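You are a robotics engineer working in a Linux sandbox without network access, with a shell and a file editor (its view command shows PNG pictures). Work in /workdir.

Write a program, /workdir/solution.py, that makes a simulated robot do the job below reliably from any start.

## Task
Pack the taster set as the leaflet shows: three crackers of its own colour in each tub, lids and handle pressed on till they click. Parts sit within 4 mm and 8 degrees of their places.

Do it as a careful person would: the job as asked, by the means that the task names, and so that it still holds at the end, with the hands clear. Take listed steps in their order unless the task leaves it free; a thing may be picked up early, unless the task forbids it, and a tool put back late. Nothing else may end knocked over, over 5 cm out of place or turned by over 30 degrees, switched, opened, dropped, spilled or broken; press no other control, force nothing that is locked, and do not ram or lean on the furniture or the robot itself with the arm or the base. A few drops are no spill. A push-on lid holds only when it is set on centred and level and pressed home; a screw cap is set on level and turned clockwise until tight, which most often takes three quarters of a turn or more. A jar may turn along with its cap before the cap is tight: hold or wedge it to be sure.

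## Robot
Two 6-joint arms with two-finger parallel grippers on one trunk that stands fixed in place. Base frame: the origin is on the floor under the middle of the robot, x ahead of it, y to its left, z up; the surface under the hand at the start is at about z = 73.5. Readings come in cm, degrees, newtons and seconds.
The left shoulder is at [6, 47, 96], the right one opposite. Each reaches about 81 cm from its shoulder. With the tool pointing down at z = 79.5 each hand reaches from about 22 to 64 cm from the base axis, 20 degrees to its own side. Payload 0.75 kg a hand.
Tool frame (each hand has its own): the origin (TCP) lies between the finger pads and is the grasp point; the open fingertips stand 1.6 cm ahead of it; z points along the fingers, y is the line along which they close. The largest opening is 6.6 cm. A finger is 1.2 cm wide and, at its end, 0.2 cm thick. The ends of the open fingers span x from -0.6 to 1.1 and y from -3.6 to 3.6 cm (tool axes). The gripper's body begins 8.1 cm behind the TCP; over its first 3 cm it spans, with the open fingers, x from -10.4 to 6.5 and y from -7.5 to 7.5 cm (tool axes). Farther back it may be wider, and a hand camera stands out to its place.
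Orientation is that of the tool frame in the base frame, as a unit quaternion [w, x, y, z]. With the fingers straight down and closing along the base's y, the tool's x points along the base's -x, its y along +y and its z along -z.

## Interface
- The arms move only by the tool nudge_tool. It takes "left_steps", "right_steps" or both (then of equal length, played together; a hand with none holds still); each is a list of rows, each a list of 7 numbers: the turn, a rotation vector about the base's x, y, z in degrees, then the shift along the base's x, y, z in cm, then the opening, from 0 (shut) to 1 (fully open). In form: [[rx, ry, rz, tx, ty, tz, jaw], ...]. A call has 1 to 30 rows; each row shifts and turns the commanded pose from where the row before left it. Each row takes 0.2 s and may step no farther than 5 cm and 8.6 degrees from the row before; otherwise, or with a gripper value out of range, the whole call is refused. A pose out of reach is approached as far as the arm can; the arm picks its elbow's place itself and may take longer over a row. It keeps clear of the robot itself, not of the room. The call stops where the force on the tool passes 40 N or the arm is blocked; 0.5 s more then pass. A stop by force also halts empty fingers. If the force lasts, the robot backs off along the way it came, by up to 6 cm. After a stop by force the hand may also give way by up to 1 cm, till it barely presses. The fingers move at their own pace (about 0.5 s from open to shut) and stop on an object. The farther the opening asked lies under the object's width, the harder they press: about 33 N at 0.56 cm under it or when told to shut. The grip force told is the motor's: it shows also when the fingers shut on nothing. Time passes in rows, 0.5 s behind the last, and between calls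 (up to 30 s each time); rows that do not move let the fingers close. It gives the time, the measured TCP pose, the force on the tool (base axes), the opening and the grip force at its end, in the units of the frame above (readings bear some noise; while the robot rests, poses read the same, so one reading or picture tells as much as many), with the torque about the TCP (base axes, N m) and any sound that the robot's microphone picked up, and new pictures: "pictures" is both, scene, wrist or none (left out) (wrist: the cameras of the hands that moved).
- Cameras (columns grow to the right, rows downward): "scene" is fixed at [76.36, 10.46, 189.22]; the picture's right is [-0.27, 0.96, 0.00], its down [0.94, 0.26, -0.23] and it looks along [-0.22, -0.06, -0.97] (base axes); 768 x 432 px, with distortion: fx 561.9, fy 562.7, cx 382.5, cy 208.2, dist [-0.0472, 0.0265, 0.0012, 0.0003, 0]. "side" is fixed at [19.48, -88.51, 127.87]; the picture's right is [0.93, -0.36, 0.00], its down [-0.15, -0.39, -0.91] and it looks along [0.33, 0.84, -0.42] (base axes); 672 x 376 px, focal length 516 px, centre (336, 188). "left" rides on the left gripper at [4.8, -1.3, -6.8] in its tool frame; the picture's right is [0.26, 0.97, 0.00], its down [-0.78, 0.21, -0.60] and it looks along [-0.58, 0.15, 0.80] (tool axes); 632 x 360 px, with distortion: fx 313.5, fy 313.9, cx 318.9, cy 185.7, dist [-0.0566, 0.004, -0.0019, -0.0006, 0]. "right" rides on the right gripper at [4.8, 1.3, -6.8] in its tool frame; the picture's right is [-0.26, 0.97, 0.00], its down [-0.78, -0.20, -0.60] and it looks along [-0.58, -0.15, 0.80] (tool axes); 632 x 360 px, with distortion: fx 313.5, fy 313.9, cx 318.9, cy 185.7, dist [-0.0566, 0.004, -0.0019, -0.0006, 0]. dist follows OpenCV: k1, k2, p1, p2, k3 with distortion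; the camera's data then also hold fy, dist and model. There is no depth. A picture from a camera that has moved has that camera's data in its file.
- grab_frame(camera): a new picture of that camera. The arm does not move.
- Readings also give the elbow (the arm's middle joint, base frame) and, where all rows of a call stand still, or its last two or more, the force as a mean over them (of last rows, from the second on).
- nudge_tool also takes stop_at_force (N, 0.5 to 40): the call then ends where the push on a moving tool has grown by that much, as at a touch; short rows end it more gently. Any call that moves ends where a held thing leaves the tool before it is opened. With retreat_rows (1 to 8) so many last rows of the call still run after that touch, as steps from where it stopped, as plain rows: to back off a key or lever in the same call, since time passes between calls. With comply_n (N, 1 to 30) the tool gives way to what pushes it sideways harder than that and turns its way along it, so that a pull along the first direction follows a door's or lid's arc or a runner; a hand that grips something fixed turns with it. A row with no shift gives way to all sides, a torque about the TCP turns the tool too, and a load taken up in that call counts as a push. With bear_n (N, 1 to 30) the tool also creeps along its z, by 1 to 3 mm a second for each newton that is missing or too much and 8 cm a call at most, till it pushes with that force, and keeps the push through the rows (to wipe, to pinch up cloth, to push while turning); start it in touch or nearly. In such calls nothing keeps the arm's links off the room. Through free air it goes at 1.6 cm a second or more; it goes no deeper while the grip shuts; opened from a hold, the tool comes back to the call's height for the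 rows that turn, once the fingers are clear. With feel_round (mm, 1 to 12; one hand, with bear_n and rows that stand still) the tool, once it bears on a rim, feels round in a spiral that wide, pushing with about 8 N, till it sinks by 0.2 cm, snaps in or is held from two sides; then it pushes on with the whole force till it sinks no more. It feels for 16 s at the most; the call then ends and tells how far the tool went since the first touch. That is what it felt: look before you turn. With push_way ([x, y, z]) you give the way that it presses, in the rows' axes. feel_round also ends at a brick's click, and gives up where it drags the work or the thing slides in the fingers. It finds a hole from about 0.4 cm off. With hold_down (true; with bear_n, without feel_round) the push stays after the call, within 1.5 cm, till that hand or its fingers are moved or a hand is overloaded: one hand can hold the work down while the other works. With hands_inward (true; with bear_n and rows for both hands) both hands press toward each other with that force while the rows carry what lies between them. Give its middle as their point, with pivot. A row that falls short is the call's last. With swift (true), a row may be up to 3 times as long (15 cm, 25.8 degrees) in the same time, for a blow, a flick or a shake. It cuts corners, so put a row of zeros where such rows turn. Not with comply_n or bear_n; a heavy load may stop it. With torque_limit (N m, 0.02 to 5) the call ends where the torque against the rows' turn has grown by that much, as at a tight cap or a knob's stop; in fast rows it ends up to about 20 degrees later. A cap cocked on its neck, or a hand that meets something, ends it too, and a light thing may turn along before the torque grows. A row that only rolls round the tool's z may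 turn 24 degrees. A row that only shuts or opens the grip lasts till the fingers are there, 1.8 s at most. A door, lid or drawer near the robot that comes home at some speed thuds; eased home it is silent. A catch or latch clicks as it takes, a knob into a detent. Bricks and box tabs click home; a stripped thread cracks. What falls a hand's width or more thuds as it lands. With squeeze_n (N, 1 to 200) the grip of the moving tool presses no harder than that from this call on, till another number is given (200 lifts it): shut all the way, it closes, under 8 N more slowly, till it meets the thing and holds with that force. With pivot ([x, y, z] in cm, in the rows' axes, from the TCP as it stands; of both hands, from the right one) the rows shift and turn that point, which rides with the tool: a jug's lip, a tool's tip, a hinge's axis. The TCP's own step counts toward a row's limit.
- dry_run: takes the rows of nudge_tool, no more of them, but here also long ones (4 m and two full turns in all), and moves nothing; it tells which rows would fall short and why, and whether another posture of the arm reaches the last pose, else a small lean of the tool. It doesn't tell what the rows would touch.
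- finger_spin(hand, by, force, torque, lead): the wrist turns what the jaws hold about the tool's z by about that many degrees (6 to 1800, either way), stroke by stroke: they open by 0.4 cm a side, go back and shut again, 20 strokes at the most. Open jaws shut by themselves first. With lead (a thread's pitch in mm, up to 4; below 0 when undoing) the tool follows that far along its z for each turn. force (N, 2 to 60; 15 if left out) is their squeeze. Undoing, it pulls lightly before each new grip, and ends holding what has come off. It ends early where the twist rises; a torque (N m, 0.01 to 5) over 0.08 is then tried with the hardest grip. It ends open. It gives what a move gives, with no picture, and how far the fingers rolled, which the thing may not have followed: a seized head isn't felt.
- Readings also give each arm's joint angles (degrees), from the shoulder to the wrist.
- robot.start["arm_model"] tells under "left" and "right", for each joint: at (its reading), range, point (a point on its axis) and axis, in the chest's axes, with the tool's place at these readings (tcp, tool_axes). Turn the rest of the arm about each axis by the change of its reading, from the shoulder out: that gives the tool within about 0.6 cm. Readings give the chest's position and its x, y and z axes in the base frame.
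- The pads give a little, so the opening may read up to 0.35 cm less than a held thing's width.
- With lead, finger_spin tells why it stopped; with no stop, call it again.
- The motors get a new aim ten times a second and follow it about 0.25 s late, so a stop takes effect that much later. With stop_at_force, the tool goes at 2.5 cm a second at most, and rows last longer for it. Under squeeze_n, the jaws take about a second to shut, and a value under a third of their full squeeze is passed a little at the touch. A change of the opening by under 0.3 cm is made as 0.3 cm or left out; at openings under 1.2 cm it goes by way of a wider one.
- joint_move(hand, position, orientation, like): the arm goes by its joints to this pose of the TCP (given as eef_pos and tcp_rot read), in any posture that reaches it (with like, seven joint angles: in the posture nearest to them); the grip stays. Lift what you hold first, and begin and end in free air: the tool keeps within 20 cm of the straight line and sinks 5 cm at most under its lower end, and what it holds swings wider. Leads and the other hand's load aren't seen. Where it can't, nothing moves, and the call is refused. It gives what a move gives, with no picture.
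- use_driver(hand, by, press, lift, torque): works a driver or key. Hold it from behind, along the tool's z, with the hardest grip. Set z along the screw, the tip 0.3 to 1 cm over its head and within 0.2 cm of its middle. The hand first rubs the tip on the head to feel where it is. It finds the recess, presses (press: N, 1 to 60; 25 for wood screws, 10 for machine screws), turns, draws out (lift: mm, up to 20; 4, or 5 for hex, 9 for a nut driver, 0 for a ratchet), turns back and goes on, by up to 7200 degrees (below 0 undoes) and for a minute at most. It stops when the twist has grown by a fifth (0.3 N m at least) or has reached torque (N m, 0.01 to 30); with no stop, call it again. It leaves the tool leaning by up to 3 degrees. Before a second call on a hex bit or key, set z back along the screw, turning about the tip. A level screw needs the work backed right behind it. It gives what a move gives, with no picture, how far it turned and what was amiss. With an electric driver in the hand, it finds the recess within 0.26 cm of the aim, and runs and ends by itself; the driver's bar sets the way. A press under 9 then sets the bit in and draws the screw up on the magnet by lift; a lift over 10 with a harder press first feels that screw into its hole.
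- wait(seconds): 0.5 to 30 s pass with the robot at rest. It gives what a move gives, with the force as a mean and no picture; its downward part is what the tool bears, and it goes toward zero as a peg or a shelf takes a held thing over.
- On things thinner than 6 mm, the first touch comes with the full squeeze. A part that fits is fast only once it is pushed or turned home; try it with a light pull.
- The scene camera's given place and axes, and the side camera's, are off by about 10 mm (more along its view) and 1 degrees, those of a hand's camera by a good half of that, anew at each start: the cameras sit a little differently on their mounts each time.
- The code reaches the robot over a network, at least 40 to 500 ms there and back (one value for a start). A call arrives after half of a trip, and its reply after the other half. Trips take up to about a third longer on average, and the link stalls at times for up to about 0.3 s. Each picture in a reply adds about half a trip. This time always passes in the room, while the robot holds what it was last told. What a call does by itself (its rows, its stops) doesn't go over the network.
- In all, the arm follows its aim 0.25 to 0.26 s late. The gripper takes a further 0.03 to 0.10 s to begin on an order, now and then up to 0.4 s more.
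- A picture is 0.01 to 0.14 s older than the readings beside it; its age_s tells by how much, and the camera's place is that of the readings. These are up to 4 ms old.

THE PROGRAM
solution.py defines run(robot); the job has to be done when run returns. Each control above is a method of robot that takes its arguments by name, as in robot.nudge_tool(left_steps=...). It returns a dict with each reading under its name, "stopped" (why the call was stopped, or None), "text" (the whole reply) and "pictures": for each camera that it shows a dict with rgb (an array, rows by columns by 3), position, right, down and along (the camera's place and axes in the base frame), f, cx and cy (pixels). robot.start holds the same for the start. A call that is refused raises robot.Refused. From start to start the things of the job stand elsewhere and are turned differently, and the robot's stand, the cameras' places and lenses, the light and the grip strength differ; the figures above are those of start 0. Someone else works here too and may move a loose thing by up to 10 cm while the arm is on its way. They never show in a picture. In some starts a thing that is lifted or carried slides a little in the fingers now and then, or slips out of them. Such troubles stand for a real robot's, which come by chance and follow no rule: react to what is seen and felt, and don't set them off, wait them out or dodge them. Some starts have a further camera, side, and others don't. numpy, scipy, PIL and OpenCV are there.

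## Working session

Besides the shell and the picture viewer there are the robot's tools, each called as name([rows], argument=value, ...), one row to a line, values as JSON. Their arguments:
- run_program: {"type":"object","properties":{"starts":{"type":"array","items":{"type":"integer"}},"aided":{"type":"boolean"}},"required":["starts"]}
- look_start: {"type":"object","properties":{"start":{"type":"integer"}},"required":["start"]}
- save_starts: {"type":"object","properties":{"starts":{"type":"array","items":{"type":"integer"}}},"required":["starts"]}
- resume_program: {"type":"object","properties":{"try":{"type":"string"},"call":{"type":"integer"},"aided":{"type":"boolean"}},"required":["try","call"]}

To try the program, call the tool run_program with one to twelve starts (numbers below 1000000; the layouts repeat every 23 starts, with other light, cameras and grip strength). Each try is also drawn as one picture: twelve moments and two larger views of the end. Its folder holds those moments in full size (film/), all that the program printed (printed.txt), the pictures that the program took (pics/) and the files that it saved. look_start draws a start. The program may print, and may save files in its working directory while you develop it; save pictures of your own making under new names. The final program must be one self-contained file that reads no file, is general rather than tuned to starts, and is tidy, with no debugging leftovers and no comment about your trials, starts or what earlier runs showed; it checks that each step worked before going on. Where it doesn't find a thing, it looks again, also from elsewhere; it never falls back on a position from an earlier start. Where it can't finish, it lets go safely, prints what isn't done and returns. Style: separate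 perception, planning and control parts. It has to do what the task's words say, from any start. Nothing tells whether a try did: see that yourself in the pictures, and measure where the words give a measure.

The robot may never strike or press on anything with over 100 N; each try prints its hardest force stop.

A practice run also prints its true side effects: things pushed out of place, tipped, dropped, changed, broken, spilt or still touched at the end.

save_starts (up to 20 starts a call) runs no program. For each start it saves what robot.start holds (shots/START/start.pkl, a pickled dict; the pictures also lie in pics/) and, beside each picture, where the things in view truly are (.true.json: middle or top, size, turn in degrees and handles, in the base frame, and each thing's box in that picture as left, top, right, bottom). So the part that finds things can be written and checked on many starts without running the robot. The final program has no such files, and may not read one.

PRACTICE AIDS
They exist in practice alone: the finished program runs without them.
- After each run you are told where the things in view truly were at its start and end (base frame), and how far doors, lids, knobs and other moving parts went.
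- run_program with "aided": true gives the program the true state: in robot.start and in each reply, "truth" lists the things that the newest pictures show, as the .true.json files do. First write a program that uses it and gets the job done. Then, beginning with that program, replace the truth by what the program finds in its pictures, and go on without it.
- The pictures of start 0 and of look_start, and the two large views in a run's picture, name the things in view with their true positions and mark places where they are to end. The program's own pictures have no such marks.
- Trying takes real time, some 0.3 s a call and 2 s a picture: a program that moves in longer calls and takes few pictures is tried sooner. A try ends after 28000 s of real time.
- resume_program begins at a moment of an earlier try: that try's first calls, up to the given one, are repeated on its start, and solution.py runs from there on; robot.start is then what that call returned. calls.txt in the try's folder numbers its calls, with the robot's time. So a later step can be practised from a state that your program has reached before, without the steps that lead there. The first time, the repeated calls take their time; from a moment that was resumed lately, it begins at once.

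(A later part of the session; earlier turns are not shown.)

```bash
cd /workdir; cat src/10_geometry.py
```

```text
"""Packs the taster set: tubs into the carrier, crackers into the tubs, then lids and handle.

Lengths are in cm and angles in radians unless a name says otherwise.  Poses are 4 x 4 matrices.
The file has five parts: geometry, perception, planning, control and the job itself.
"""
import itertools
from collections import namedtuple
from functools import partial

import cv2
import numpy as np
from scipy.spatial.transform import Rotation

# ======================================================================================
# Geometry: poses, the arms' kinematics and the sizes of the parts
# ======================================================================================

DEG = np.pi / 180
TABLE = 73.5
UP = np.array([0.0, 0.0, 1.0])
SIDES = ("left", "right")
OTHER = {"left": "right", "right": "left"}
OUTWARD = {"left": 1, "right": -1}


def unit(v):
    v = np.asarray(v, float)
    return v / (np.linalg.norm(v, axis=-1, keepdims=True) + 1e-12)


def wrap(angle):
    return (angle + np.pi) % (2 * np.pi) - np.pi


def turn(vector):
    """Rotation matrix of a rotation vector."""
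    return cv2.Rodrigues(np.asarray(vector, float))[0]


def turn_vector(matrix):
    return Rotation.from_matrix(matrix[:3, :3]).as_rotvec()


def about_y(angle):
    c, s = np.cos(angle), np.sin(angle)
    return np.array([[c, 0, s], [0, 1, 0], [-s, 0, c]])


def about_z(angle):
    c, s = np.cos(angle), np.sin(angle)
    return np.array([[c, -s, 0], [s, c, 0], [0, 0, 1]])


def pose(place=(0, 0, 0), axes=None):
    out = np.eye(4)
    out[:3, 3] = place
    if axes is not None:
        out[:3, :3] = axes
    return out


def inverse(frame):
    return pose(-frame[:3, :3].T @ frame[:3, 3], frame[:3, :3].T)


def apply(frame, points):
    return np.asarray(points, float) @ frame[:3, :3].T + frame[:3, 3]


def shifted(frame, shift):
    return pose(frame[:3, 3] + shift, frame[:3, :3])


def raised(frame, height):
    return shifted(frame, UP * height)


def nudged(frame, step):
    """The frame shifted by step[:3] and turned about its origin by step[3:], in outer axes."""
    return pose(frame[:3, 3] + step[:3], turn(step[3:]) @ frame[:3, :3])


def difference(frame, other):
    """The step that takes `other` to `frame`."""
    return np.r_[frame[:3, 3] - other[:3, 3], turn_vector(frame[:3, :3] @ other[:3, :3].T)]


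def heading(frame):
    return np.arctan2(frame[1, 0], frame[0, 0])


def tilt(frame):
    return np.arccos(np.clip(frame[2, 2], -1, 1))


def standing(x, y, yaw=0.0, z=TABLE):
    return pose((x, y, z), about_z(yaw))


def righted(frame):
    """The frame turned about its origin, the shortest way, till it stands upright."""
    return nudged(frame, np.r_[0, 0, 0, unit(np.cross(frame[:3, 2], UP)) * tilt(frame)])


def gap(a, b):
    """Distance between two frames as seen from above."""
    return np.linalg.norm(a[:2, 3] - b[:2, 3])


SHOULDER = {"left": np.array([6.0, 47.0, 96.0]), "right": np.array([6.0, -47.0, 96.0])}
UPPER_ARM = np.array([5.955, 0.0, 30.0])
FOREARM = 30.0
WRIST_TO_TCP = 19.96
TOOL_DOWN = np.diag([-1.0, 1.0, -1.0])


def links(side, q):
    """Joint axes, a point on each, and the tool's pose, for six joint angles."""
    upper = about_z(q[0]) @ about_y(q[1])
    fore = upper @ about_y(q[2])
    rolled = fore @ about_z(q[3])
    hand = rolled @ about_y(q[4]) @ about_z(q[5])
    elbow = SHOULDER[side] + upper @ UPPER_ARM
    wrist = elbow + fore[:, 2] * FOREARM
    axes = np.array([UP, upper[:, 1], upper[:, 1], fore[:, 2], rolled[:, 1], hand[:, 2]])
    points = np.array([SHOULDER[side], SHOULDER[side], elbow, wrist, wrist, wrist])
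    return axes, points, pose(wrist + hand[:, 2] * WRIST_TO_TCP, hand)


def forward(side, q):
    return links(side, q)[2]


def wrist_reach(side, tool):
    return np.linalg.norm(tool[:3, 3] - tool[:3, 2] * WRIST_TO_TCP - SHOULDER[side])


def joints_for(side, tool):
    """Joint angles (elbow up) for a tool pose; a pose too far away gives the stretched arm."""
    wrist = tool[:3, 3] - tool[:3, 2] * WRIST_TO_TCP - SHOULDER[side]
    upper, crook = np.linalg.norm(UPPER_ARM), np.arctan2(UPPER_ARM[0], UPPER_ARM[2])
    bend = np.arccos(np.clip((wrist @ wrist - upper ** 2 - FOREARM ** 2) / (2 * upper * FOREARM), -1, 1))
    waist = np.arctan2(wrist[1], wrist[0])
    shoulder = (np.arctan2(np.hypot(*wrist[:2]), wrist[2]) - crook
                - np.arctan2(FOREARM * np.sin(bend), upper + FOREARM * np.cos(bend)))
    m = (about_z(waist) @ about_y(shoulder + bend + crook)).T @ tool[:3, :3]
    return np.array([waist, shoulder, bend + crook, np.arctan2(m[1, 2], m[0, 2]),
                     np.arccos(np.clip(m[2, 2], -1, 1)), np.arctan2(m[2, 1], -m[2, 0])])


def gravity_torques(side, q):
    """What the arm's own weight asks of each joint, in N m."""
    axes, points, tool = links(side, q)
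    shoulder, elbow, wrist = points[1:4]
    masses = ((0.79, 0.3 * shoulder + 0.7 * elbow, 2), (0.32, 0.65 * elbow + 0.35 * wrist, 3),
              (0.41, 0.15 * elbow + 0.85 * wrist, 4), (0.11, wrist + tool[:3, 2] * 4.7, 5),
              (0.75, wrist + tool[:3, :3] @ [-1.5, 0, 10], 6))
    torques = np.zeros(6)
    for mass, centre, count in masses:
        lever = centre - points[:count]
        torques[:count] += 0.0981 * mass * (lever[:, 0] * axes[:count, 1] - lever[:, 1] * axes[:count, 0])
    return torques


JOINT_STIFFNESS = np.array([300.0, 300.0, 280.0, 45.0, 55.0, 45.0])


def give(side, tool, point, force):
    """The step by which the soft joints let the tool yield to a force at a point."""
    axes, points, _ = links(side, joints_for(side, tool))
    angles = np.cross(axes, point - points) @ force / 100 / JOINT_STIFFNESS
    return angles @ np.c_[np.cross(axes, tool[:3, 3] - points), axes]


class ArmModel:
    """Links an arm's readings to where its hand and camera really are."""

    def __init__(self, side):
        self.side = side
        self.offsets = np.zeros(6)
        self.flex = np.zeros(6)
        self.mount = np.eye(4)

    def true_pose(self, q):
        return forward(self.side, q + self.offsets + self.flex * gravity_torques(self.side, q))

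    def readings_for(self, tool):
        q = joints_for(self.side, tool) - self.offsets
        return q - self.flex * gravity_torques(self.side, q)


def read_joints(reply, side):
    """Joint angles from the tool's read pose, which is finer than the joint readings."""
    w, x, y, z = reply[side + "_tcp_rot"]
    return joints_for(side, pose(reply[side + "_eef_pos"], Rotation.from_quat([x, y, z, w]).as_matrix()))


COLOURS = ("green", "orange", "red")

# The carrier's frame lies on the table under its middle; x runs from the green socket to the red.
PLATE = (13.2, 4.16, 0.7)
SOCKET_X = {"green": -7.23, "orange": 0.0, "red": 7.23}
RING_OUTER, RING_INNER, RING_TOP = 2.896, 2.414, 2.4
DISC_RADIUS = 2.0
BOSS_X, BOSS_OUTER, BOSS_INNER, BOSS_TOP = 11.85, 1.034, 0.52, 2.44

# Tubs, lids and crackers have their frames in the middle of their undersides.
TUB_HEIGHT, TUB_RADIUS, TUB_FOOT, TUB_FLOOR = 7.17, 2.57, 2.15, 0.4
TUB_RIM = (2.513, 7.19)
TUB_BAND = ((2.478, 4.97), (2.53, 6.12))
LID_HEIGHT, LID_RADIUS, LID_OVERLAP = 1.15, 2.85, 0.75
CRACKER_HEIGHT, CRACKER_RADIUS = 1.65, 1.5
CRACKER_PROFILE = ((0.62, 0.05), (1.06, 0.25), (1.47, 0.75), (1.47, 0.85), (1.06, 1.35), (0.62, 1.55))
TRAY_FLOOR = TABLE + 0.4

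# The handle's frame lies midway between the ends of its legs, with x along the bar.
HANDLE_HEIGHT, HANDLE_RADIUS, HANDLE_BEND = 11.3, 0.47, 2.25
HANDLE_GRIP, GRIP_CORNER = (4.2, 0.75, 0.64), 0.2
PEGS = np.array([[-BOSS_X, 0, 0], [BOSS_X, 0, 0]])
STAND = (13.47, 2.42, 0.8)
HANDLE_IN_STAND = 0.84

# Each thing's rough shape, as upright posts along its x axis: x, radius and height.
SHAPES = {"tub": [(0, TUB_RADIUS, TUB_HEIGHT)],
          "lid": [(0, LID_RADIUS, LID_HEIGHT)],
          "cracker": [(0, CRACKER_RADIUS, CRACKER_HEIGHT)],
          "carrier": [(x, 4.5, PLATE[2]) for x in np.linspace(-10, 10, 9)]
          + [(x, RING_OUTER, RING_TOP) for x in SOCKET_X.values()] + [(x, BOSS_OUTER, BOSS_TOP) for x in PEGS[:, 0]],
          "handle": [(x, 0.8, HANDLE_HEIGHT + HANDLE_GRIP[2]) for x in np.linspace(-BOSS_X, BOSS_X, 21)],
          "stand": [(x, 2.6, STAND[2]) for x in np.linspace(-12, 12, 11)] + [(x, 1.1, 1.9) for x in PEGS[:, 0]]}

# A finger in tool axes: its end, and how its edges run per cm toward the wrist.
TIP_Z, TIP_FRONT, TIP_BACK, TIP_THICKNESS = 1.7, 0.87, -0.11, 0.228
PAD_X = (TIP_FRONT + TIP_BACK) / 2
OUTER_EDGE = np.array([0.204, 0.427, -1.0])
INNER_EDGE = np.array([-0.362, 0.1, -1.0])
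FULL_OPENING = 6.6
```

```bash
cd /workdir; cat src/50_job.py | head -420
```

```text
# ======================================================================================
# The job
# ======================================================================================

# Views are given by distance, then azimuth off the arm's bearing, slant and roll in degrees.
FIRST_CALIBRATION = ((34, 0, 40, 0), (34, 35, 35, 20), (34, -35, 45, -20), (33, 10, 22, -25), (36, -10, 55, 25))
CLOSE_CALIBRATION = ((28, 0, 20, 0), (26, 40, 35, 0), (26, -30, 40, 0))
SURVEY = {"left": (((42, 6), 38, -10, 45), ((62, 10), 40, 0, 45), ((65, 40), 38, 0, 36), ((48, 34), 36, 0, 22)),
          "right": (((52, -42), 38, -10, 45), ((68, -38), 36, 0, 42), ((66, -16), 38, 0, 45),
                    ((48, -8), 38, 10, 50), ((50, -24), 38, 0, 50), ((38, -24), 34, -10, 22))}
PEG_VIEWS = ((30, 25, 45), (30, 50, 35), (30, -50, 40))
ATTEMPTS = 4


def need(value, complaint):
    if value is None or value is False:
        raise Trouble(complaint)
    return value


class Job:
    """The leaflet's steps.  Each can be tried again after `recover`."""

    def __init__(self, robot):
        self.link = Link(robot)
        self.hands = {side: Hand(self.link, side) for side in SIDES}
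        self.calibration = Calibration({side: hand.model for side, hand in self.hands.items()})
        self.bench = Bench()

    # ---- Getting about ----

    def way(self, hand, goal, margin=2.0):
        """A hand's route to a pose, with what it holds."""
        if hand.load is None:
            return free_route(hand.side, hand.pose, goal, hand_points(FULL_OPENING), obstacles(self.bench))
        points = np.vstack([hand_points(hand.opening), apply(hand.held, hand.load.corners())])
        return route(hand.side, hand.pose, goal, points, obstacles(self.bench, [hand.load]), margin)

    def made_clear(self, hand, tool):
        """The pose, raised if need be till the hand and its load are well above everything."""
        points = apply(tool, np.vstack([hand_points(hand.opening), apply(hand.held, hand.load.corners())]))
        return raised(tool, max(lift_needed(points, obstacles(self.bench, [hand.load]), 1.5), 0))

    def park(self, hand):
        if not hand.parked and hand.load is None:
            hand.travel(self.way(hand, rest_pose(hand.side)))
            hand.parked = True

    def take_turn(self, side):
        """The hand of a side, with the other one out of its way."""
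        self.park(self.hands[OTHER[side]])
        return self.hands[side]

    def look_from(self, hand, tool):
        return hand.look(self.way(hand, tool))

    def look_at(self, hand, target, *view):
        tool = lookout(hand.model, obstacles(self.bench), target, *view)
        return self.look_from(hand, need(tool, "no place to look from"))

    # ---- Getting to know the arms and the table ----

    def get_ready(self):
        """Learns how the cameras sit and where the hands truly are, and takes stock of the table."""
        for hand in self.hands.values():
            hand.jump(rest_pose(hand.side))
            mount = find_mount(self.link.robot.start, hand.side)
            if mount is None:
                hand.look()
                mount = find_mount(self.link.reply, hand.side)
            hand.model.mount = need(mount, f"the {hand.side} fingers are not in view")
            hand.parked = True
        score, carrier = search_carrier([self.link.overhead_view()], WORK_AREA, np.arange(0, 360, 4) * DEG)
        need(score > 0.4, "the carrier is not in view")
        self.calibration.new_place(carrier)
        views = []
        for side in SIDES:
            views += self.calibrate(self.take_turn(side), FIRST_CALIBRATION) + self.survey(side)
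        for view in views:
            view.refresh()
        self.bench.take_stock(views)

    def calibrate(self, hand, wanted_views):
        """Looks at the carrier from several sides, to set the arm's readings right."""
        views, fits = [], 0
        for wanted in wanted_views:
            guess = self.calibration.carrier
            views.append(self.look_at(hand, guess[:3, 3], *wanted))
            fit = locate_carrier(views[-1], guess, self.bench.filled)
            if fit is not None and fit.agreeing > 100:
                self.calibration.add(views[-1], fit)
                self.calibration.solve()
                fits += 1
        need(2 * fits > len(wanted_views), "the carrier is not where it was")
        self.bench.move_carrier(self.calibration.carrier)
        return views

    def survey(self, side):
        hand = self.take_turn(side)
        return [self.look_at(hand, (*target, TABLE), *view) for target, *view in SURVEY[side]]

    def see_carrier(self, view):
        """The carrier's pose as a view shows it; the bench takes note of it too."""
        fit = need(locate_carrier(view, self.bench.carrier.frame, self.bench.filled), "the carrier is not where it was")
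        self.bench.move_carrier(standing(*fit.frame[:2, 3], heading(fit.frame)))
        return fit.frame

    # ---- Picking up ----

    def pick_up(self, thing, make_plan, find):
        """Grips a thing as planned; `find(view)` checks its place on the way in.  Gives the hand and the plan."""
        grip = GRIPS[thing.kind]
        for _ in range(6):
            plan = need(make_plan(), f"there is no way to move the {thing}")
            hand, planned = self.take_turn(plan.side), thing.frame
            hand.jaw = 1.0
            find(self.look_from(hand, peek_pose(plan.grasp)))
            if self.has_moved(thing, planned):
                continue
            hand.jaw = grip.opening / FULL_OPENING
            hand.arrive(raised(self.following(thing, planned, plan.grasp), grip.hover), 0.2)
            find(hand.look())
            if self.has_moved(thing, planned):
                continue
            grasp = self.following(thing, planned, plan.grasp)
            if gap(grasp, hand.pose) > 0.18:
                hand.arrive(raised(grasp, grip.hover), 0.15)
            hand.lower(grasp)
            self.close_on(hand, thing, grip)
            return hand, plan
        raise Trouble(f"the {thing} does not stay in its place")

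    @staticmethod
    def has_moved(thing, before):
        return np.linalg.norm(apply(thing.frame, thing.corners()) - apply(before, thing.corners()), axis=1).max() > 1.5 \
            if thing.kind == "carrier" else gap(thing.frame, before) > 1.2

    @staticmethod
    def following(thing, before, grasp):
        return shifted(grasp, thing.frame[:3, 3] - before[:3, 3])

    @staticmethod
    def close_on(hand, thing, grip):
        width = hand.grip(grip.squeeze)
        if not grip.widths[0] < width < grip.widths[1]:
            hand.let_go(grip.opening)
            raise Trouble(f"the fingers did not close well on the {thing}")
        hand.load, hand.held = thing, inverse(hand.pose) @ thing.frame
        hand.held[1, 3] -= apply(hand.held, UP * grip.height)[1] * (grip is not GRIPS["leg"])

    def pick_up_part(self, part, seat, host=None):
        def find(view):
            part.frame = need(self.bench.find_again(view, part), f"the {part} is not where it was")

        need(part.frame, f"the {part} is not to be seen")
        return self.pick_up(part, partial(plan_transfer, self.bench, part, seat, host), find)[0]

    # ---- Putting down ----

    def see_load(self, hand, view):
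        """Notes how the held part lies in the fingers, and says by how much that has changed."""
        part, before = hand.load, hand.held
        hand.held = need(locate_held(view, part, hand.held), f"the {part} is not to be seen in the hand")
        view.hide(apply(view.tool @ hand.held, part.corners()))
        return np.linalg.norm(apply(hand.held, part.corners()) - apply(before, part.corners()), axis=1).max()

    def bring_over(self, hand, seat, find_seat, heights, host=None):
        """Carries the held part to just above its seat.  Gives the tool pose that seats it.

        `heights` are those for looking at the seat and for the last stop above it.
        """
        part = hand.load
        for _ in range(5):
            plan = need(plan_release(self.bench, part, hand.side, hand.pose, hand.held, seat, host),
                        f"there is no way to put the {part} in its place")
            tools = [self.made_clear(hand, tool) for tool in look_over_poses(hand.model, plan.release, seat, heights[0])]
            view = self.look_from(hand, min(tools, key=lambda tool: round(tool[2, 3] - tools[0][2, 3])))
            self.see_load(hand, view)
            seat = find_seat(view)
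            tool = seating(plan.release, hand.held, seat)
            change = difference(tool, plan.release)
            if np.linalg.norm(change[:3]) < 1.5 and np.linalg.norm(change[3:]) < 6 * DEG:
                hand.travel(self.way(hand, raised(tool, heights[1] + 1.5), 1.2))
                hand.arrive(raised(tool, heights[1]), 0.1, [hand.held[:3, 3]])
                if self.see_load(hand, hand.look()) < 0.35:
                    return tool
        raise Trouble(f"the {part} does not come to rest over its place")

    def see_tub(self, tub, view):
        tub.frame = need(locate_seated(view, tub, self.bench.socket(tub.colour)), f"the {tub} is not in its socket")
        return tub.frame

    def stand_on_table(self, hand, tool):
        """Lowers what the hand holds onto the table, where the tool pose has it stand, and lets go."""
        thing = hand.load
        hand.travel(self.way(hand, raised(tool, 3)))
        hand.arrive(raised(tool, 1.0), 0.4)
        hand.move(raised(tool, -0.2), speed=0.4)
        frame = tool @ hand.held
        hand.let_go(GRIPS[thing.kind].opening)
        return standing(*frame[:2, 3], heading(frame))

    def set_aside(self, hand):
        part = hand.load
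        hand.shift(2 * UP, speed=1)
        self.see_load(hand, hand.look())
        for spot in free_spots(self.bench, part, hand.pose)[:40]:
            plan = plan_release(self.bench, part, hand.side, hand.pose, hand.held, raised(spot, 0.5))
            if plan is not None:
                part.frame = self.stand_on_table(hand, raised(plan.release, -0.5))
                return
        raise Trouble(f"there is no room to put the {part} down")

    # ---- The leaflet's steps ----

    def fetch_carrier(self):
        """Brings the carrier to where both hands can work on it."""
        carrier = self.bench.carrier
        for _ in range(3):
            if at_work_place(carrier.frame):
                return
            hand, plan = self.pick_up(carrier, partial(plan_carrier, self.bench), self.see_carrier)
            self.bench.move_carrier(self.stand_on_table(hand, plan.release))
            self.see_carrier(self.look_at(hand, carrier.frame[:3, 3], 30, 0, 30))
            self.calibration.new_place(carrier.frame)
            if at_work_place(carrier.frame):
                for side in (hand.side, OTHER[hand.side]):
                    self.calibrate(self.take_turn(side), CLOSE_CALIBRATION)
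        need(at_work_place(carrier.frame), "the carrier does not get to its place")

    def seat_tub(self, tub):
        def find_socket(view):
            return self.see_carrier(view) @ pose((SOCKET_X[tub.colour], 0, PLATE[2]))

        hand = self.pick_up_part(tub, self.bench.socket(tub.colour))
        for _ in range(4):
            tool = self.bring_over(hand, self.bench.socket(tub.colour), find_socket, (4, 2.2))
            hand.move(raised(tool, 0.9), speed=0.5)
            if hand.pose[2, 3] < tool[2, 3] + 1.35:
                hand.move(raised(tool, -0.1), speed=0.5)
                self.see_load(hand, hand.look())
                off = difference(hand.pose @ hand.held, tool @ hand.held)
                if np.linalg.norm(off[:3]) < 0.7 and tilt(hand.pose @ hand.held) < 7 * DEG:
                    break
            hand.move(raised(tool, 3.5), speed=1)
        else:
            raise Trouble(f"the {tub} does not go into its socket")
        hand.let_go(6.0)
        tub.frame = self.bench.socket(tub.colour)
        self.see_tub(tub, hand.look([raised(tool, height) for height in (2, 4, 6)]))
        tub.packed = True

    def drop_in_cracker(self, cracker):
        tub, mouth = self.bench.tubs[cracker.colour], pose(UP * (TUB_HEIGHT - 0.75))
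        hand = self.pick_up_part(cracker, tub.frame @ mouth, tub)
        tool = self.bring_over(hand, tub.frame @ mouth, lambda view: self.see_tub(tub, view) @ mouth, (3, 1.2), tub)
        hand.move(tool, speed=0.5)
        hand.let_go(hand.opening + 0.45)
        cracker.frame, cracker.packed = tub.frame, True
        hand.shift(3 * UP, speed=1.5)
        hand.jaw = 1.0
        self.see_tub(tub, hand.look([raised(tool, 4)]))

    def press_home(self, thing, top):
        """Presses on a thing's top with shut fingers till it clicks."""
        clicks, fingertips = self.link.clicks, (PAD_X, 0, TIP_Z)
        plan = need(plan_press(self.bench, thing, top), f"there is no way to press on the {thing}")
        hand = self.take_turn(plan.side)
        hand.jaw = 0.0
        hand.travel(self.way(hand, raised(plan.grasp, 3)))
        hand.arrive(raised(plan.grasp, 0.7), 0.15, [fingertips])
        hand.press(plan.grasp, fingertips, range(6, 55, 6))
        hand.move(raised(plan.grasp, 4), speed=2)
        hand.jaw = 1.0
        need(self.link.clicks > clicks, f"the {thing} did not click")
        return hand

    def press_on_lid(self, lid):
        tub, home = self.bench.tubs[lid.colour], pose(UP * (TUB_HEIGHT - LID_OVERLAP))
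        hand = self.pick_up_part(lid, tub.frame @ home, tub)
        tool = self.bring_over(hand, tub.frame @ home, lambda view: self.see_tub(tub, view) @ home, (4, 1.25), tub)
        clicks = self.link.clicks
        need(hand.press(tool, hand.held[:3, 3], [3]) < 0.45, f"the {lid} does not go onto its tub")
        hand.let_go(FULL_OPENING)
        lid.frame = tub.frame @ home
        hand.look([raised(tool, height) for height in (2, 4, 6)])
        if self.link.clicks == clicks:
            self.press_home(lid, apply(lid.frame, UP * LID_HEIGHT))
        lid.packed = True

    def draw_handle(self):
        """Takes the handle out of its stand by a leg and holds it out to the other hand."""
        bench, handle, grip = self.bench, self.bench.handle, GRIPS["leg"]
        handle.frame = raised(need(bench.stand.frame, "the handle's stand is not to be seen"), HANDLE_IN_STAND)
        hand = self.take_turn(need(plan_handover(bench), "there is no way to draw the handle").side)
        views = [self.look_at(hand, apply(handle.frame, (0, 0, 4)), 32, 10 * OUTWARD[hand.side], 50)]
        score, stand = search_stand(views, around(bench.stand.frame, 13))
        if score > 0.5:
            bench.stand.frame, handle.frame = stand, raised(stand, HANDLE_IN_STAND)
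        views.append(self.look_at(hand, apply(handle.frame, (9 * OUTWARD[hand.side], 0, 4)), 24, 0, 55))
        handle.frame = need(locate_handle(views, handle.frame, UPRIGHT, sunk=1.0), "the handle is not in its stand")
        plan = need(plan_handover(bench, [hand.side]), "there is no way to draw the handle")
        hand.jaw = grip.opening / FULL_OPENING
        hand.travel(self.way(hand, shifted(plan.grasp, 2 * UP - 5 * ahead_of(plan.grasp))))
        hand.arrive(plan.grasp, 0.15, rise=2)
        self.close_on(hand, handle, grip)
        hand.shift(4.5 * UP, speed=0.5)
        hand.travel(self.way(hand, plan.release))
        hand.arrive(plan.release, 0.5, rise=1.5)
        return hand

    def take_over_handle(self, giver):
        handle, grip, hand = self.bench.handle, GRIPS["handle"], self.hands[OTHER[giver.side]]
        handle.frame = giver.pose @ giver.held
        view = self.look_at(hand, apply(handle.frame, (0, 0, 8)), 24, -10 * OUTWARD[giver.side], 25)
        handle.frame = need(locate_handle([view], handle.frame, np.r_[[0.6] * 3, [1.5 * DEG] * 3]),
                            "the handle is not to be seen in the hand")
        grasp = bar_grasp(handle.frame, OUTWARD[giver.side])
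        hand.jaw = grip.opening / FULL_OPENING
        hand.move(raised(grasp, 5))
        hand.arrive(grasp, 0.12)
        self.close_on(hand, handle, grip)
        giver.let_go(5)
        giver.shift(-5.5 * ahead_of(giver.pose), speed=2)
        giver.jaw = 1.0
        self.park(giver)
        return hand

    def press_on_handle(self, hand):
        handle, watcher = self.bench.handle, self.hands[OTHER[hand.side]]

        def over_bosses(carrier):
            ends = [carrier @ pose(BOSS_TOP * UP, about_z(angle)) @ inverse(hand.held) for angle in (0, np.pi)]
            return min(ends, key=lambda tool: np.linalg.norm(difference(tool, hand.pose)[3:]))

        carrier = self.bench.carrier.frame
        for _ in range(3):
            hover = raised(over_bosses(carrier), 1.5)
            hand.travel(self.way(hand, hover))
            hand.arrive(hover, 0.3, apply(hand.held, PEGS), rise=2)
            handle.frame = hand.pose @ hand.held
            views, tools = [], []
            for distance, azimuth, slant in PEG_VIEWS:
                target = carrier[:3, 3] + (0, 3 * OUTWARD[watcher.side], 4.5)
                views.append(self.look_at(watcher, target, distance, azimuth * OUTWARD[watcher.side], slant))
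                tools.append(hand.pose)
            carrier, held = locate_over_carrier(views, tools, carrier, hand.held)
            hand.held = need(held, "the handle is not to be seen over the carrier")
            change = difference(raised(over_bosses(carrier), 1.5), hover)
            if np.linalg.norm(change[:3]) < 1.0 and np.linalg.norm(change[3:]) < 4 * DEG:
                break
        tool = over_bosses(carrier)
        hand.arrive(raised(tool, 0.35), 0.1, apply(hand.held, PEGS), rise=2)
        home = raised(tool, PLATE[2] - BOSS_TOP)
        clicks = self.link.clicks
        hand.press(home, hand.held[:3, 3], range(0, 51, 5))
        need(self.link.clicks > clicks, "the handle did not click")
        handle.frame, handle.packed = home @ hand.held, True
        hand.let_go(GRIPS["handle"].opening)
        hand.shift(5 * UP, speed=1.5)

    def fit_handle(self):
        self.press_on_handle(self.take_over_handle(self.draw_handle()))

    # ---- The whole job ----

    def recover(self):
        """Frees the hands and takes stock of the table anew."""
        for hand in self.hands.values():
            if hand.load is not None and hand.opening > 0.4 and hand.load.kind in LOOKS:
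                self.set_aside(hand)
            if hand.load is None or hand.opening <= 0.4:
                hand.load = hand.held = None
                hand.shift(3 * UP, speed=1.5)
                hand.jaw = 1.0
                self.park(hand)
                hand.jump(rest_pose(hand.side))
        views = self.survey("left") + self.survey("right")
        turns = np.arange(-48, 49, 4) * DEG + heading(self.bench.carrier.frame)
        self.bench.move_carrier(search_carrier(views, WORK_AREA, turns)[1])
        self.see_carrier(self.look_at(self.hands["right"], self.bench.carrier.frame[:3, 3], 30, -20, 35))
        self.bench.take_stock(views)

    def next_part(self):
        """The next part in the leaflet's order; tubs and lids go to the far socket first."""
        bench = self.bench
        colours = sorted(COLOURS, key=lambda colour: -bench.socket(colour)[1, 3])
        order = [*map(bench.tubs.get, colours), *bench.crackers, *map(bench.lids.get, colours), bench.handle]
        return next((part for part in order if not part.packed), None)

    def pack(self, part):
        self.fetch_carrier()
        if part.kind == "handle":
            self.fit_handle()
        else:
            {"tub": self.seat_tub, "cracker": self.drop_in_cracker, "lid": self.press_on_lid}[part.kind](part)

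    def step(self):
        """Packs the next part, trying again where need be."""
        part = self.next_part()
        for attempt in range(ATTEMPTS):
            try:
                if attempt:
                    self.recover()
                if not part.packed:
                    self.pack(part)
                return
            except Trouble as trouble:
                print(f"Packing the {part}: {trouble}.")
        raise Trouble(f"the {part} could not be packed")

    def finish(self):
        for hand in self.hands.values():
            hand.jaw = 1.0
            self.park(hand)


def run(robot):
```

```bash
cd /workdir; tail -12 src/50_job.py; cat src/30_planning.py
```

```text
def run(robot):
    job = Job(robot)
    try:
        job.get_ready()
        job.fetch_carrier()
        while job.next_part() is not None:
            job.step()
        print("The taster set is packed.")
    except Trouble as trouble:
        print(f"Not done: {trouble}.")
    job.finish()


# ======================================================================================
# Planning: how to hold the hand, where to look from and which way to go
# ======================================================================================

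def bearing(side, place):
    return np.arctan2(place[1] - SHOULDER[side][1], place[0] - SHOULDER[side][0])


def tool_axes(azimuth, lean):
    """The fingers point down and lean toward `azimuth`; they close level, across that way."""
    return about_z(azimuth) @ about_y(-lean) @ TOOL_DOWN


def azimuth_and_lean(tool):
    azimuth = np.arctan2(-tool[0, 1], tool[1, 1])
    return azimuth, np.arctan2(tool[:2, 2] @ [np.cos(azimuth), np.sin(azimuth)], -tool[2, 2])


def ahead_of(tool):
    """The level way in which the fingers point."""
    return about_z(azimuth_and_lean(tool)[0])[:, 0]


def reachable(side, tool, reach=57.5):
    q = joints_for(side, tool)
    return (22 < wrist_reach(side, tool) < reach and -60 * DEG < q[1] < 66 * DEG and abs(q[3]) < 125 * DEG
            and 12 * DEG < q[4] < 118 * DEG and abs(q[5]) < 160 * DEG)


def strain(side, tool):
    """A cost for working at a pose: it grows near the end of the reach and with an odd wrist."""
    if not (reachable(side, tool, 59.3) and reachable(side, raised(tool, 6), 59.8)):
        return np.inf
    q = joints_for(side, tool)
    return (max(wrist_reach(side, tool) - 54.5, 0) ** 2 / 6 + (max(28 * DEG - q[4], 0) / (10 * DEG)) ** 2
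            + (q[3] / (55 * DEG)) ** 2 + (q[5] / (100 * DEG)) ** 2)


def rest_pose(side):
    place = (28.0, 36.0 * OUTWARD[side], 103.0)
    return pose(place, tool_axes(bearing(side, place), 0.0))


# ---- Keeping clear of things ----
# An obstacle is an upright post on the table: x, y, radius and the z of its top.

ROBOT_FRONT = np.array([(11.0, y, 7.0, 86.0) for y in range(-42, 43, 6)])
UNSEEN_TABLE = np.array([(50.0, 0.0, 100.0, TABLE + 13)])
HAND_BLOCKS = (((-4, 4), (-7.5, 7.5), (-12, -8.1)), ((-10.4, -4), (-2.8, 2.8), (-15, -8.1)),
               ((3.5, 6.5), (-2.8, 2.8), (-9, -6)))


def posts(thing):
    feet = apply(thing.frame, np.outer(thing.shape[:, 0], [1, 0, 0]))
    return np.c_[feet[:, :2], thing.shape[:, 1], feet[:, 2] + thing.shape[:, 2]]


def obstacles(bench, without=(), low_clutter=True):
    """All that is on the table.  Clutter is low, but for the leaflet that leans back behind the stand."""
    if bench.clutter is None:
        return UNSEEN_TABLE
    tops = np.zeros(len(bench.clutter))
    if bench.stand.frame is not None:
        along, ahead, _ = apply(inverse(bench.stand.frame), bench.clutter).T
        tops = np.clip(2 * (-ahead - STAND[1] - 2), 0, 26) * (np.abs(along) < 26)
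    clutter = np.c_[bench.clutter[:, :2], np.ones(len(tops)), TABLE + np.maximum(tops, 2.1)]
    return np.vstack([posts(thing) for thing in bench.things if thing not in without]
                     + [clutter[low_clutter | (tops > 0)], ROBOT_FRONT])


def hand_points(opening):
    """Points on the fingers, body and camera of a hand, in tool axes."""
    depth = np.array([0, 1, 2, 3, 4.5, 6, 8])
    y = opening / 2 + TIP_THICKNESS + OUTER_EDGE[1] * depth
    fingers = [np.c_[x, side * y, TIP_Z - depth] for side in (-1, 1)
               for x in (TIP_FRONT + OUTER_EDGE[0] * depth, TIP_BACK + INNER_EDGE[0] * depth)]
    blocks = [list(itertools.product(*(np.linspace(low, high, int((high - low) / 2.7) + 2) for low, high in block)))
              for block in HAND_BLOCKS]
    return np.vstack(fingers + blocks)


def beside(points, posts):
    """How far each point is from each post as seen from above."""
    return np.hypot(points[:, :1] - posts[:, 0], points[:, 1:2] - posts[:, 1]) - posts[:, 2]


def clearance(points, posts):
    return np.maximum(beside(points, posts), points[:, 2:] - posts[:, 3]).min(initial=10.0)


def crowding(points, posts, wanted=1.5, least=0.25):
    """A cost for coming near obstacles."""
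    room = clearance(points, posts)
    if room < least or points[:, 2].min() < TABLE + 0.15:
        return np.inf
    return 3 * max(wanted - room, 0) ** 2


def lift_needed(points, posts, margin):
    """How far the points must rise to pass the table and the obstacles by a margin."""
    short = np.where(beside(points, posts) < margin, posts[:, 3] - points[:, 2:], -np.inf)
    return max(short.max(initial=-np.inf), TABLE - points[:, 2].min()) + margin


def sweep(side, start, goal):
    """Evenly spaced tool poses from start to goal, round the shoulder."""
    ends = np.array([start[:3, 3], goal[:3, 3]])
    radii = np.linalg.norm(ends[:, :2] - SHOULDER[side][:2], axis=1)
    bearings = [bearing(side, end) for end in ends]
    rolls = [wrap(azimuth_and_lean(tool)[0] - angle) for angle, tool in zip(bearings, (start, goal))]
    first, last = (about_z(-angle - roll) @ tool[:3, :3] for angle, roll, tool in zip(bearings, rolls, (start, goal)))
    swing = turn_vector(last @ first.T)
    turning = abs(bearings[1] + rolls[1] - bearings[0] - rolls[0]) + np.linalg.norm(swing)
    tools = []
    for share in np.linspace(0, 1, int(max(np.linalg.norm(ends[1] - ends[0]) / 2.7, turning / (7.5 * DEG))) + 2):
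        radius, angle, roll, z = (a + share * (b - a) for a, b in (radii, bearings, rolls, ends[:, 2]))
        place = np.r_[SHOULDER[side][:2] + radius * np.array([np.cos(angle), np.sin(angle)]), z]
        tools.append(pose(place, about_z(angle + roll) @ turn(swing * share) @ first))
    return tools


def route(side, start, goal, points, posts, margin=2.5):
    """Tool poses from start to goal: straight up, along above everything, straight down."""
    tools = sweep(side, start, goal)
    lifts = np.array([max(lift_needed(apply(tool, points), posts, margin), 0) for tool in tools])
    apart = np.abs(np.subtract.outer(*[np.arange(len(tools))] * 2))
    lifts = (lifts - 2.0 * np.maximum(apart - 1, 0)).max(1)
    tools = [raised(tool, lift) for tool, lift in zip(tools, lifts)]
    return tools[:1] * 2 * int(lifts[0] > 0.5) + tools[1:] + [tools[-1], goal] * int(lifts[-1] > 0)


def smooth(side, tools):
    """Whether the arm can follow the poses without its wrist going straight and flipping over."""
    joints = np.array([joints_for(side, tool) for tool in tools])
    return joints[:, 4].min() > 9 * DEG and np.abs(np.diff(joints, axis=0)).max(initial=0) < 45 * DEG


def free_route(side, start, goal, points, posts):
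    """A route for an empty hand; where need be it goes by way of an upright pose."""
    direct = route(side, start, goal, points, posts)
    if smooth(side, [start] + direct):
        return direct
    angle = bearing(side, (start[:3, 3] + goal[:3, 3]) / 2)
    midway = pose(SHOULDER[side] + 44 * about_z(angle)[:, 0] - 3 * UP, tool_axes(angle, 0.0))
    return route(side, start, midway, points, posts) + route(side, midway, goal, points, posts)


# ---- Choosing where to look from ----

def viewpoint(model, target, distance, azimuth, slant, roll=0.0):
    """The tool pose that shows `target` between the fingertips, from `slant` off the upright."""
    sight = unit(model.mount[:3, :3] @ [0, -0.17, 1])
    axes = tool_axes(azimuth, slant - np.arctan2(-sight[0], sight[2]))
    axes = turn(axes @ sight * roll) @ axes
    return pose(np.asarray(target) - axes @ (sight * distance + model.mount[:3, 3]), axes)


def lookout(model, posts, target, distance, azimuth_deg, slant_deg, roll_deg=0):
    """The viewpoint nearest to the wanted one that the arm can reach and that keeps clear of things."""
    changes = itertools.product((0, 4, 8, 14, 22), (0, -15, 15, -30, 30), (0, 6, -6, 12, -12, 20, -20, 30))
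    for farther, aside, flatter in sorted(changes, key=lambda change: np.linalg.norm(np.divide(change, (5, 15, 8)))):
        tool = viewpoint(model, target, distance + farther, bearing(model.side, target) + (azimuth_deg + aside) * DEG,
                         (slant_deg + flatter) * DEG, roll_deg * DEG)
        points = apply(tool, hand_points(FULL_OPENING))
        if reachable(model.side, tool) and clearance(points, posts) > 2.5 and points[:, 2].min() > TABLE + 3:
            return tool
    return None


def peek_pose(grasp, height=4.5):
    """A pose above and behind a grasp from which the camera sees the thing between the fingers."""
    back = min(height * np.tan(azimuth_and_lean(grasp)[1] + 15 * DEG), 6)
    return shifted(grasp, UP * height - ahead_of(grasp) * back)


def look_over_poses(model, release, seat, height):
    """Poses about `height` above a release from which the seat shows beside what the hand holds."""
    azimuth, lean = azimuth_and_lean(release)
    axes, camera = tool_axes(azimuth, min(lean, 12 * DEG)), model.mount[:3, 3]
    drop = release[2, 3] + height + (axes @ camera)[2] - seat[2, 3]
    sights = [axes @ [back, aside * np.sign(camera[1]), 1] for back, aside in ((-0.36, 0.22), (-0.25, 0.3), (-0.3, -0.5))]
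    return [pose(seat[:3, 3] + sight * drop / sight[2] - axes @ camera, axes) for sight in sights]


# ---- Choosing a grasp ----

# The pads close at a height on the thing and a depth behind the fingertips; `hover` is how far
# above its grasp the hand is still clear of the thing.
Grip = namedtuple("Grip", "height depth opening squeeze widths hover most_lean")
GRIPS = {"carrier": Grip(1.5, 0.35, 6.6, 25, (5.4, 6.0), 2.5, 45),
         "tub": Grip(5.6, 0.7, 6.6, 12, (4.4, 5.2), 3.0, 48),
         "lid": Grip(0.6, 0.3, 6.6, 15, (5.3, 5.9), 2.0, 48),
         "cracker": Grip(0.6, 0.25, 4.2, 4, (2.6, 3.15), 2.2, 36),
         "press": Grip(1.0, 0.0, 0.0, 0, (0, 0), 0.7, 24),
         "leg": Grip(4.5, 1.0, 4.5, 30, (0.5, 1.2), 0.0, 50),
         "handle": Grip(HANDLE_HEIGHT, 0.7, 4.0, 33, (1.1, 1.8), 2.5, 25)}
Plan = namedtuple("Plan", "cost side grasp release")
AZIMUTHS = np.arange(-72, 73, 12) * DEG


def grasp_pose(frame, grip, azimuth, lean):
    """The tool pose that grips a thing standing at `frame`."""
    axes = tool_axes(azimuth, lean)
    height = max(grip.height, 0.3 + grip.depth * np.cos(lean) + (TIP_FRONT - PAD_X) * abs(np.sin(lean)))
    return pose(apply(frame, UP * height) - axes @ [PAD_X - 0.08 * grip.depth, 0, TIP_Z - grip.depth], axes)


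def costed(side, tools, opening, posts):
    """The tool poses that can be worked at, with their costs, the cheapest first."""
    points, found = hand_points(opening), []
    for tool in tools:
        cost = strain(side, tool)
        if cost < np.inf:
            cost += crowding(apply(tool, points), posts[np.linalg.norm(posts[:, :2] - tool[:2, 3], axis=1) < 26])
        if cost < np.inf:
            found.append((cost, tool))
    return sorted(found, key=first)


def holds(side, frame, grip, lean, posts):
    """The ways to hold a round thing at `frame` with a given lean."""
    azimuths = bearing(side, frame[:3, 3]) + AZIMUTHS
    return costed(side, (grasp_pose(frame, grip, azimuth, lean) for azimuth in azimuths), grip.opening, posts)


def can_carry(side, grasp, release):
    return all(smooth(side, sweep(side, raised(grasp, height), raised(release, height))) for height in (3, 8))


def best_plan(plans):
    return next((plan for plan in sorted(plans, key=first) if can_carry(plan.side, plan.grasp, plan.release)), None)


def plan_transfer(bench, part, seat, host=None, sides=SIDES):
    """The hand and the poses that best take a round part to a seat, on or in the `host`."""
    grip, posts, plans = GRIPS[part.kind], obstacles(bench, (part, host), low_clutter=False), []
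    for side, lean in itertools.product(sides, np.arange(0, grip.most_lean + 1, 4) * DEG):
        grasps = holds(side, part.frame, grip, lean, posts)
        releases = holds(side, seat, grip, lean, posts) if grasps else []
        plans += [Plan(cost + more + (lean / (25 * DEG)) ** 2, side, grasp, release)
                  for (cost, grasp), (more, release) in itertools.product(grasps, releases)]
    return best_plan(plans)


def seating(tool, held, seat, spin=0.0):
    """The tool pose, turned by `spin` from `tool`, that stands a held round part upright on a seat."""
    return pose(seat[:3, 3], about_z(spin) @ righted(tool @ held)[:3, :3]) @ inverse(held)


def plan_release(bench, part, side, tool, held, seat, host=None):
    """The pose at which a hand that holds a round part best puts it on a seat."""
    spins = bearing(side, seat[:3, 3]) + AZIMUTHS - azimuth_and_lean(seating(tool, held, seat))[0]
    releases = costed(side, (seating(tool, held, seat, spin) for spin in spins), GRIPS[part.kind].opening,
                      obstacles(bench, (part, host), low_clutter=False))
    return best_plan(Plan(cost, side, tool, release) for cost, release in releases)


def plan_press(bench, thing, top, sides=SIDES):
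    """The hand and the pose with which shut fingertips best press on a point on top of a thing."""
    posts = obstacles(bench, [thing, bench.tubs.get(thing.colour)], low_clutter=False)
    plans = [Plan(cost + (lean / (10 * DEG)) ** 2, side, tool, tool)
             for side, lean in itertools.product(sides, np.arange(0, 25, 4) * DEG)
             for cost, tool in holds(side, pose(top - UP * GRIPS["press"].height), GRIPS["press"], lean, posts)]
    return min(plans, key=first, default=None)


def free_spots(bench, part, near):
    """Empty places on the table for a part, the nearest first."""
    posts = obstacles(bench, [part])
    spots = np.array(list(itertools.product(range(30, 66, 3), range(-45, 46, 3), [TABLE])))
    spots = spots[beside(spots, posts).min(1) > part.radius + 3.5]
    return [pose(spot) for spot in sorted(spots, key=lambda spot: np.linalg.norm(spot[:2] - near[:2, 3]))]


# ---- The carrier's place and the handle's way ----

WORK_PLACE = np.array([29.0, 3.0])


def at_work_place(carrier):
    x, y = carrier[:2, 3] - WORK_PLACE
    return -3.5 < x < 6 and abs(y) < 8 and abs(np.cos(heading(carrier))) < np.sin(20 * DEG)


def carrier_places(bench, xs, ys, yaws_deg):
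    """The free ones of some places round the work place, with a cost for each, the cheapest first."""
    others = obstacles(bench, [thing for thing in bench.things if thing.packed or thing is bench.carrier])
    corners, places = bench.carrier.corners(), []
    for x, y, yaw, end in itertools.product(xs, ys, yaws_deg, (-90, 90)):
        frame = standing(*(WORK_PLACE + (x, y)), (yaw + end) * DEG)
        room = beside(apply(frame, corners), others).min()
        if room > 1.2:
            places.append(((x / 3) ** 2 + (y / 4) ** 2 + (yaw / 10) ** 2 + max(4.5 - room, 0) ** 2 / 2, frame))
    return sorted(places, key=first)


def plan_carrier(bench):
    """How to take the carrier by its middle socket to the work place, or else well toward it."""
    frame, grip = bench.carrier.frame, GRIPS["carrier"]
    posts = obstacles(bench, (bench.carrier, bench.tubs["orange"], bench.lids["orange"]), low_clutter=False)
    tools = [grasp_pose(frame, grip, heading(frame) + aside * DEG + end, lean * DEG) for end in (0, np.pi)
             for aside in range(-60, 61, 10) for lean in range(0, grip.most_lean + 1, 5)]
    grasps = [(cost + (azimuth_and_lean(grasp)[1] / (25 * DEG)) ** 2, side, grasp)
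              for side in SIDES for cost, grasp in costed(side, tools, grip.opening, posts)]

    def best_for(places):
        return best_plan(Plan(cost + more + price, side, grasp, release)
                         for (cost, side, grasp), (price, place) in itertools.product(grasps, places)
                         for more, release in costed(side, [place @ inverse(frame) @ grasp], grip.opening, posts))

    return (best_for(carrier_places(bench, (-1.5, 0, 2, 4), (-6, -3, 0, 3, 6), (-12, 0, 12))[:24])
            or best_for(carrier_places(bench, range(4, 21, 4), range(-12, 13, 4), range(-80, 91, 20))[:120]))


def bar_grasp(handle, end):
    """The tool pose that holds the handle by its bar, leaning toward one `end` of it."""
    grip = GRIPS["handle"]
    return handle @ grasp_pose(np.eye(4), grip, 0 if end > 0 else np.pi, grip.most_lean * DEG)


def plan_handover(bench, sides=SIDES):
    """How one hand draws the handle by the leg on its side and shows the bar to the other hand."""
    handle, grip, plans = bench.handle.frame, GRIPS["leg"], []
    posts = obstacles(bench, [bench.handle], low_clutter=False)
    for side in sides:
        end = OUTWARD[side]
        leg = handle @ pose((end * BOSS_X, 0, 0))
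        tools = [grasp_pose(leg, grip, heading(handle) - end * angle * DEG + (end < 0) * np.pi, lean * DEG)
                 for angle in range(70, 151, 10) for lean in range(30, grip.most_lean + 1, 5)]
        grasps = costed(side, tools, grip.opening, posts)[:6]
        for x, y, yaw in itertools.product((42, 45, 48), range(4, 21, 4), range(-60, 31, 15)):
            shown = standing(x, -end * y, (90 + end * yaw) * DEG, TABLE + 4)
            taking = strain(OTHER[side], bar_grasp(shown, end))
            if taking < np.inf and clearance(apply(shown, bench.handle.corners()), posts) > 1.8:
                for cost, grasp in grasps:
                    plans += [Plan(cost + more + taking, side, grasp, release) for more, release
                              in costed(side, [shown @ inverse(handle) @ grasp], grip.opening, posts)]
    return best_plan(plans)
```

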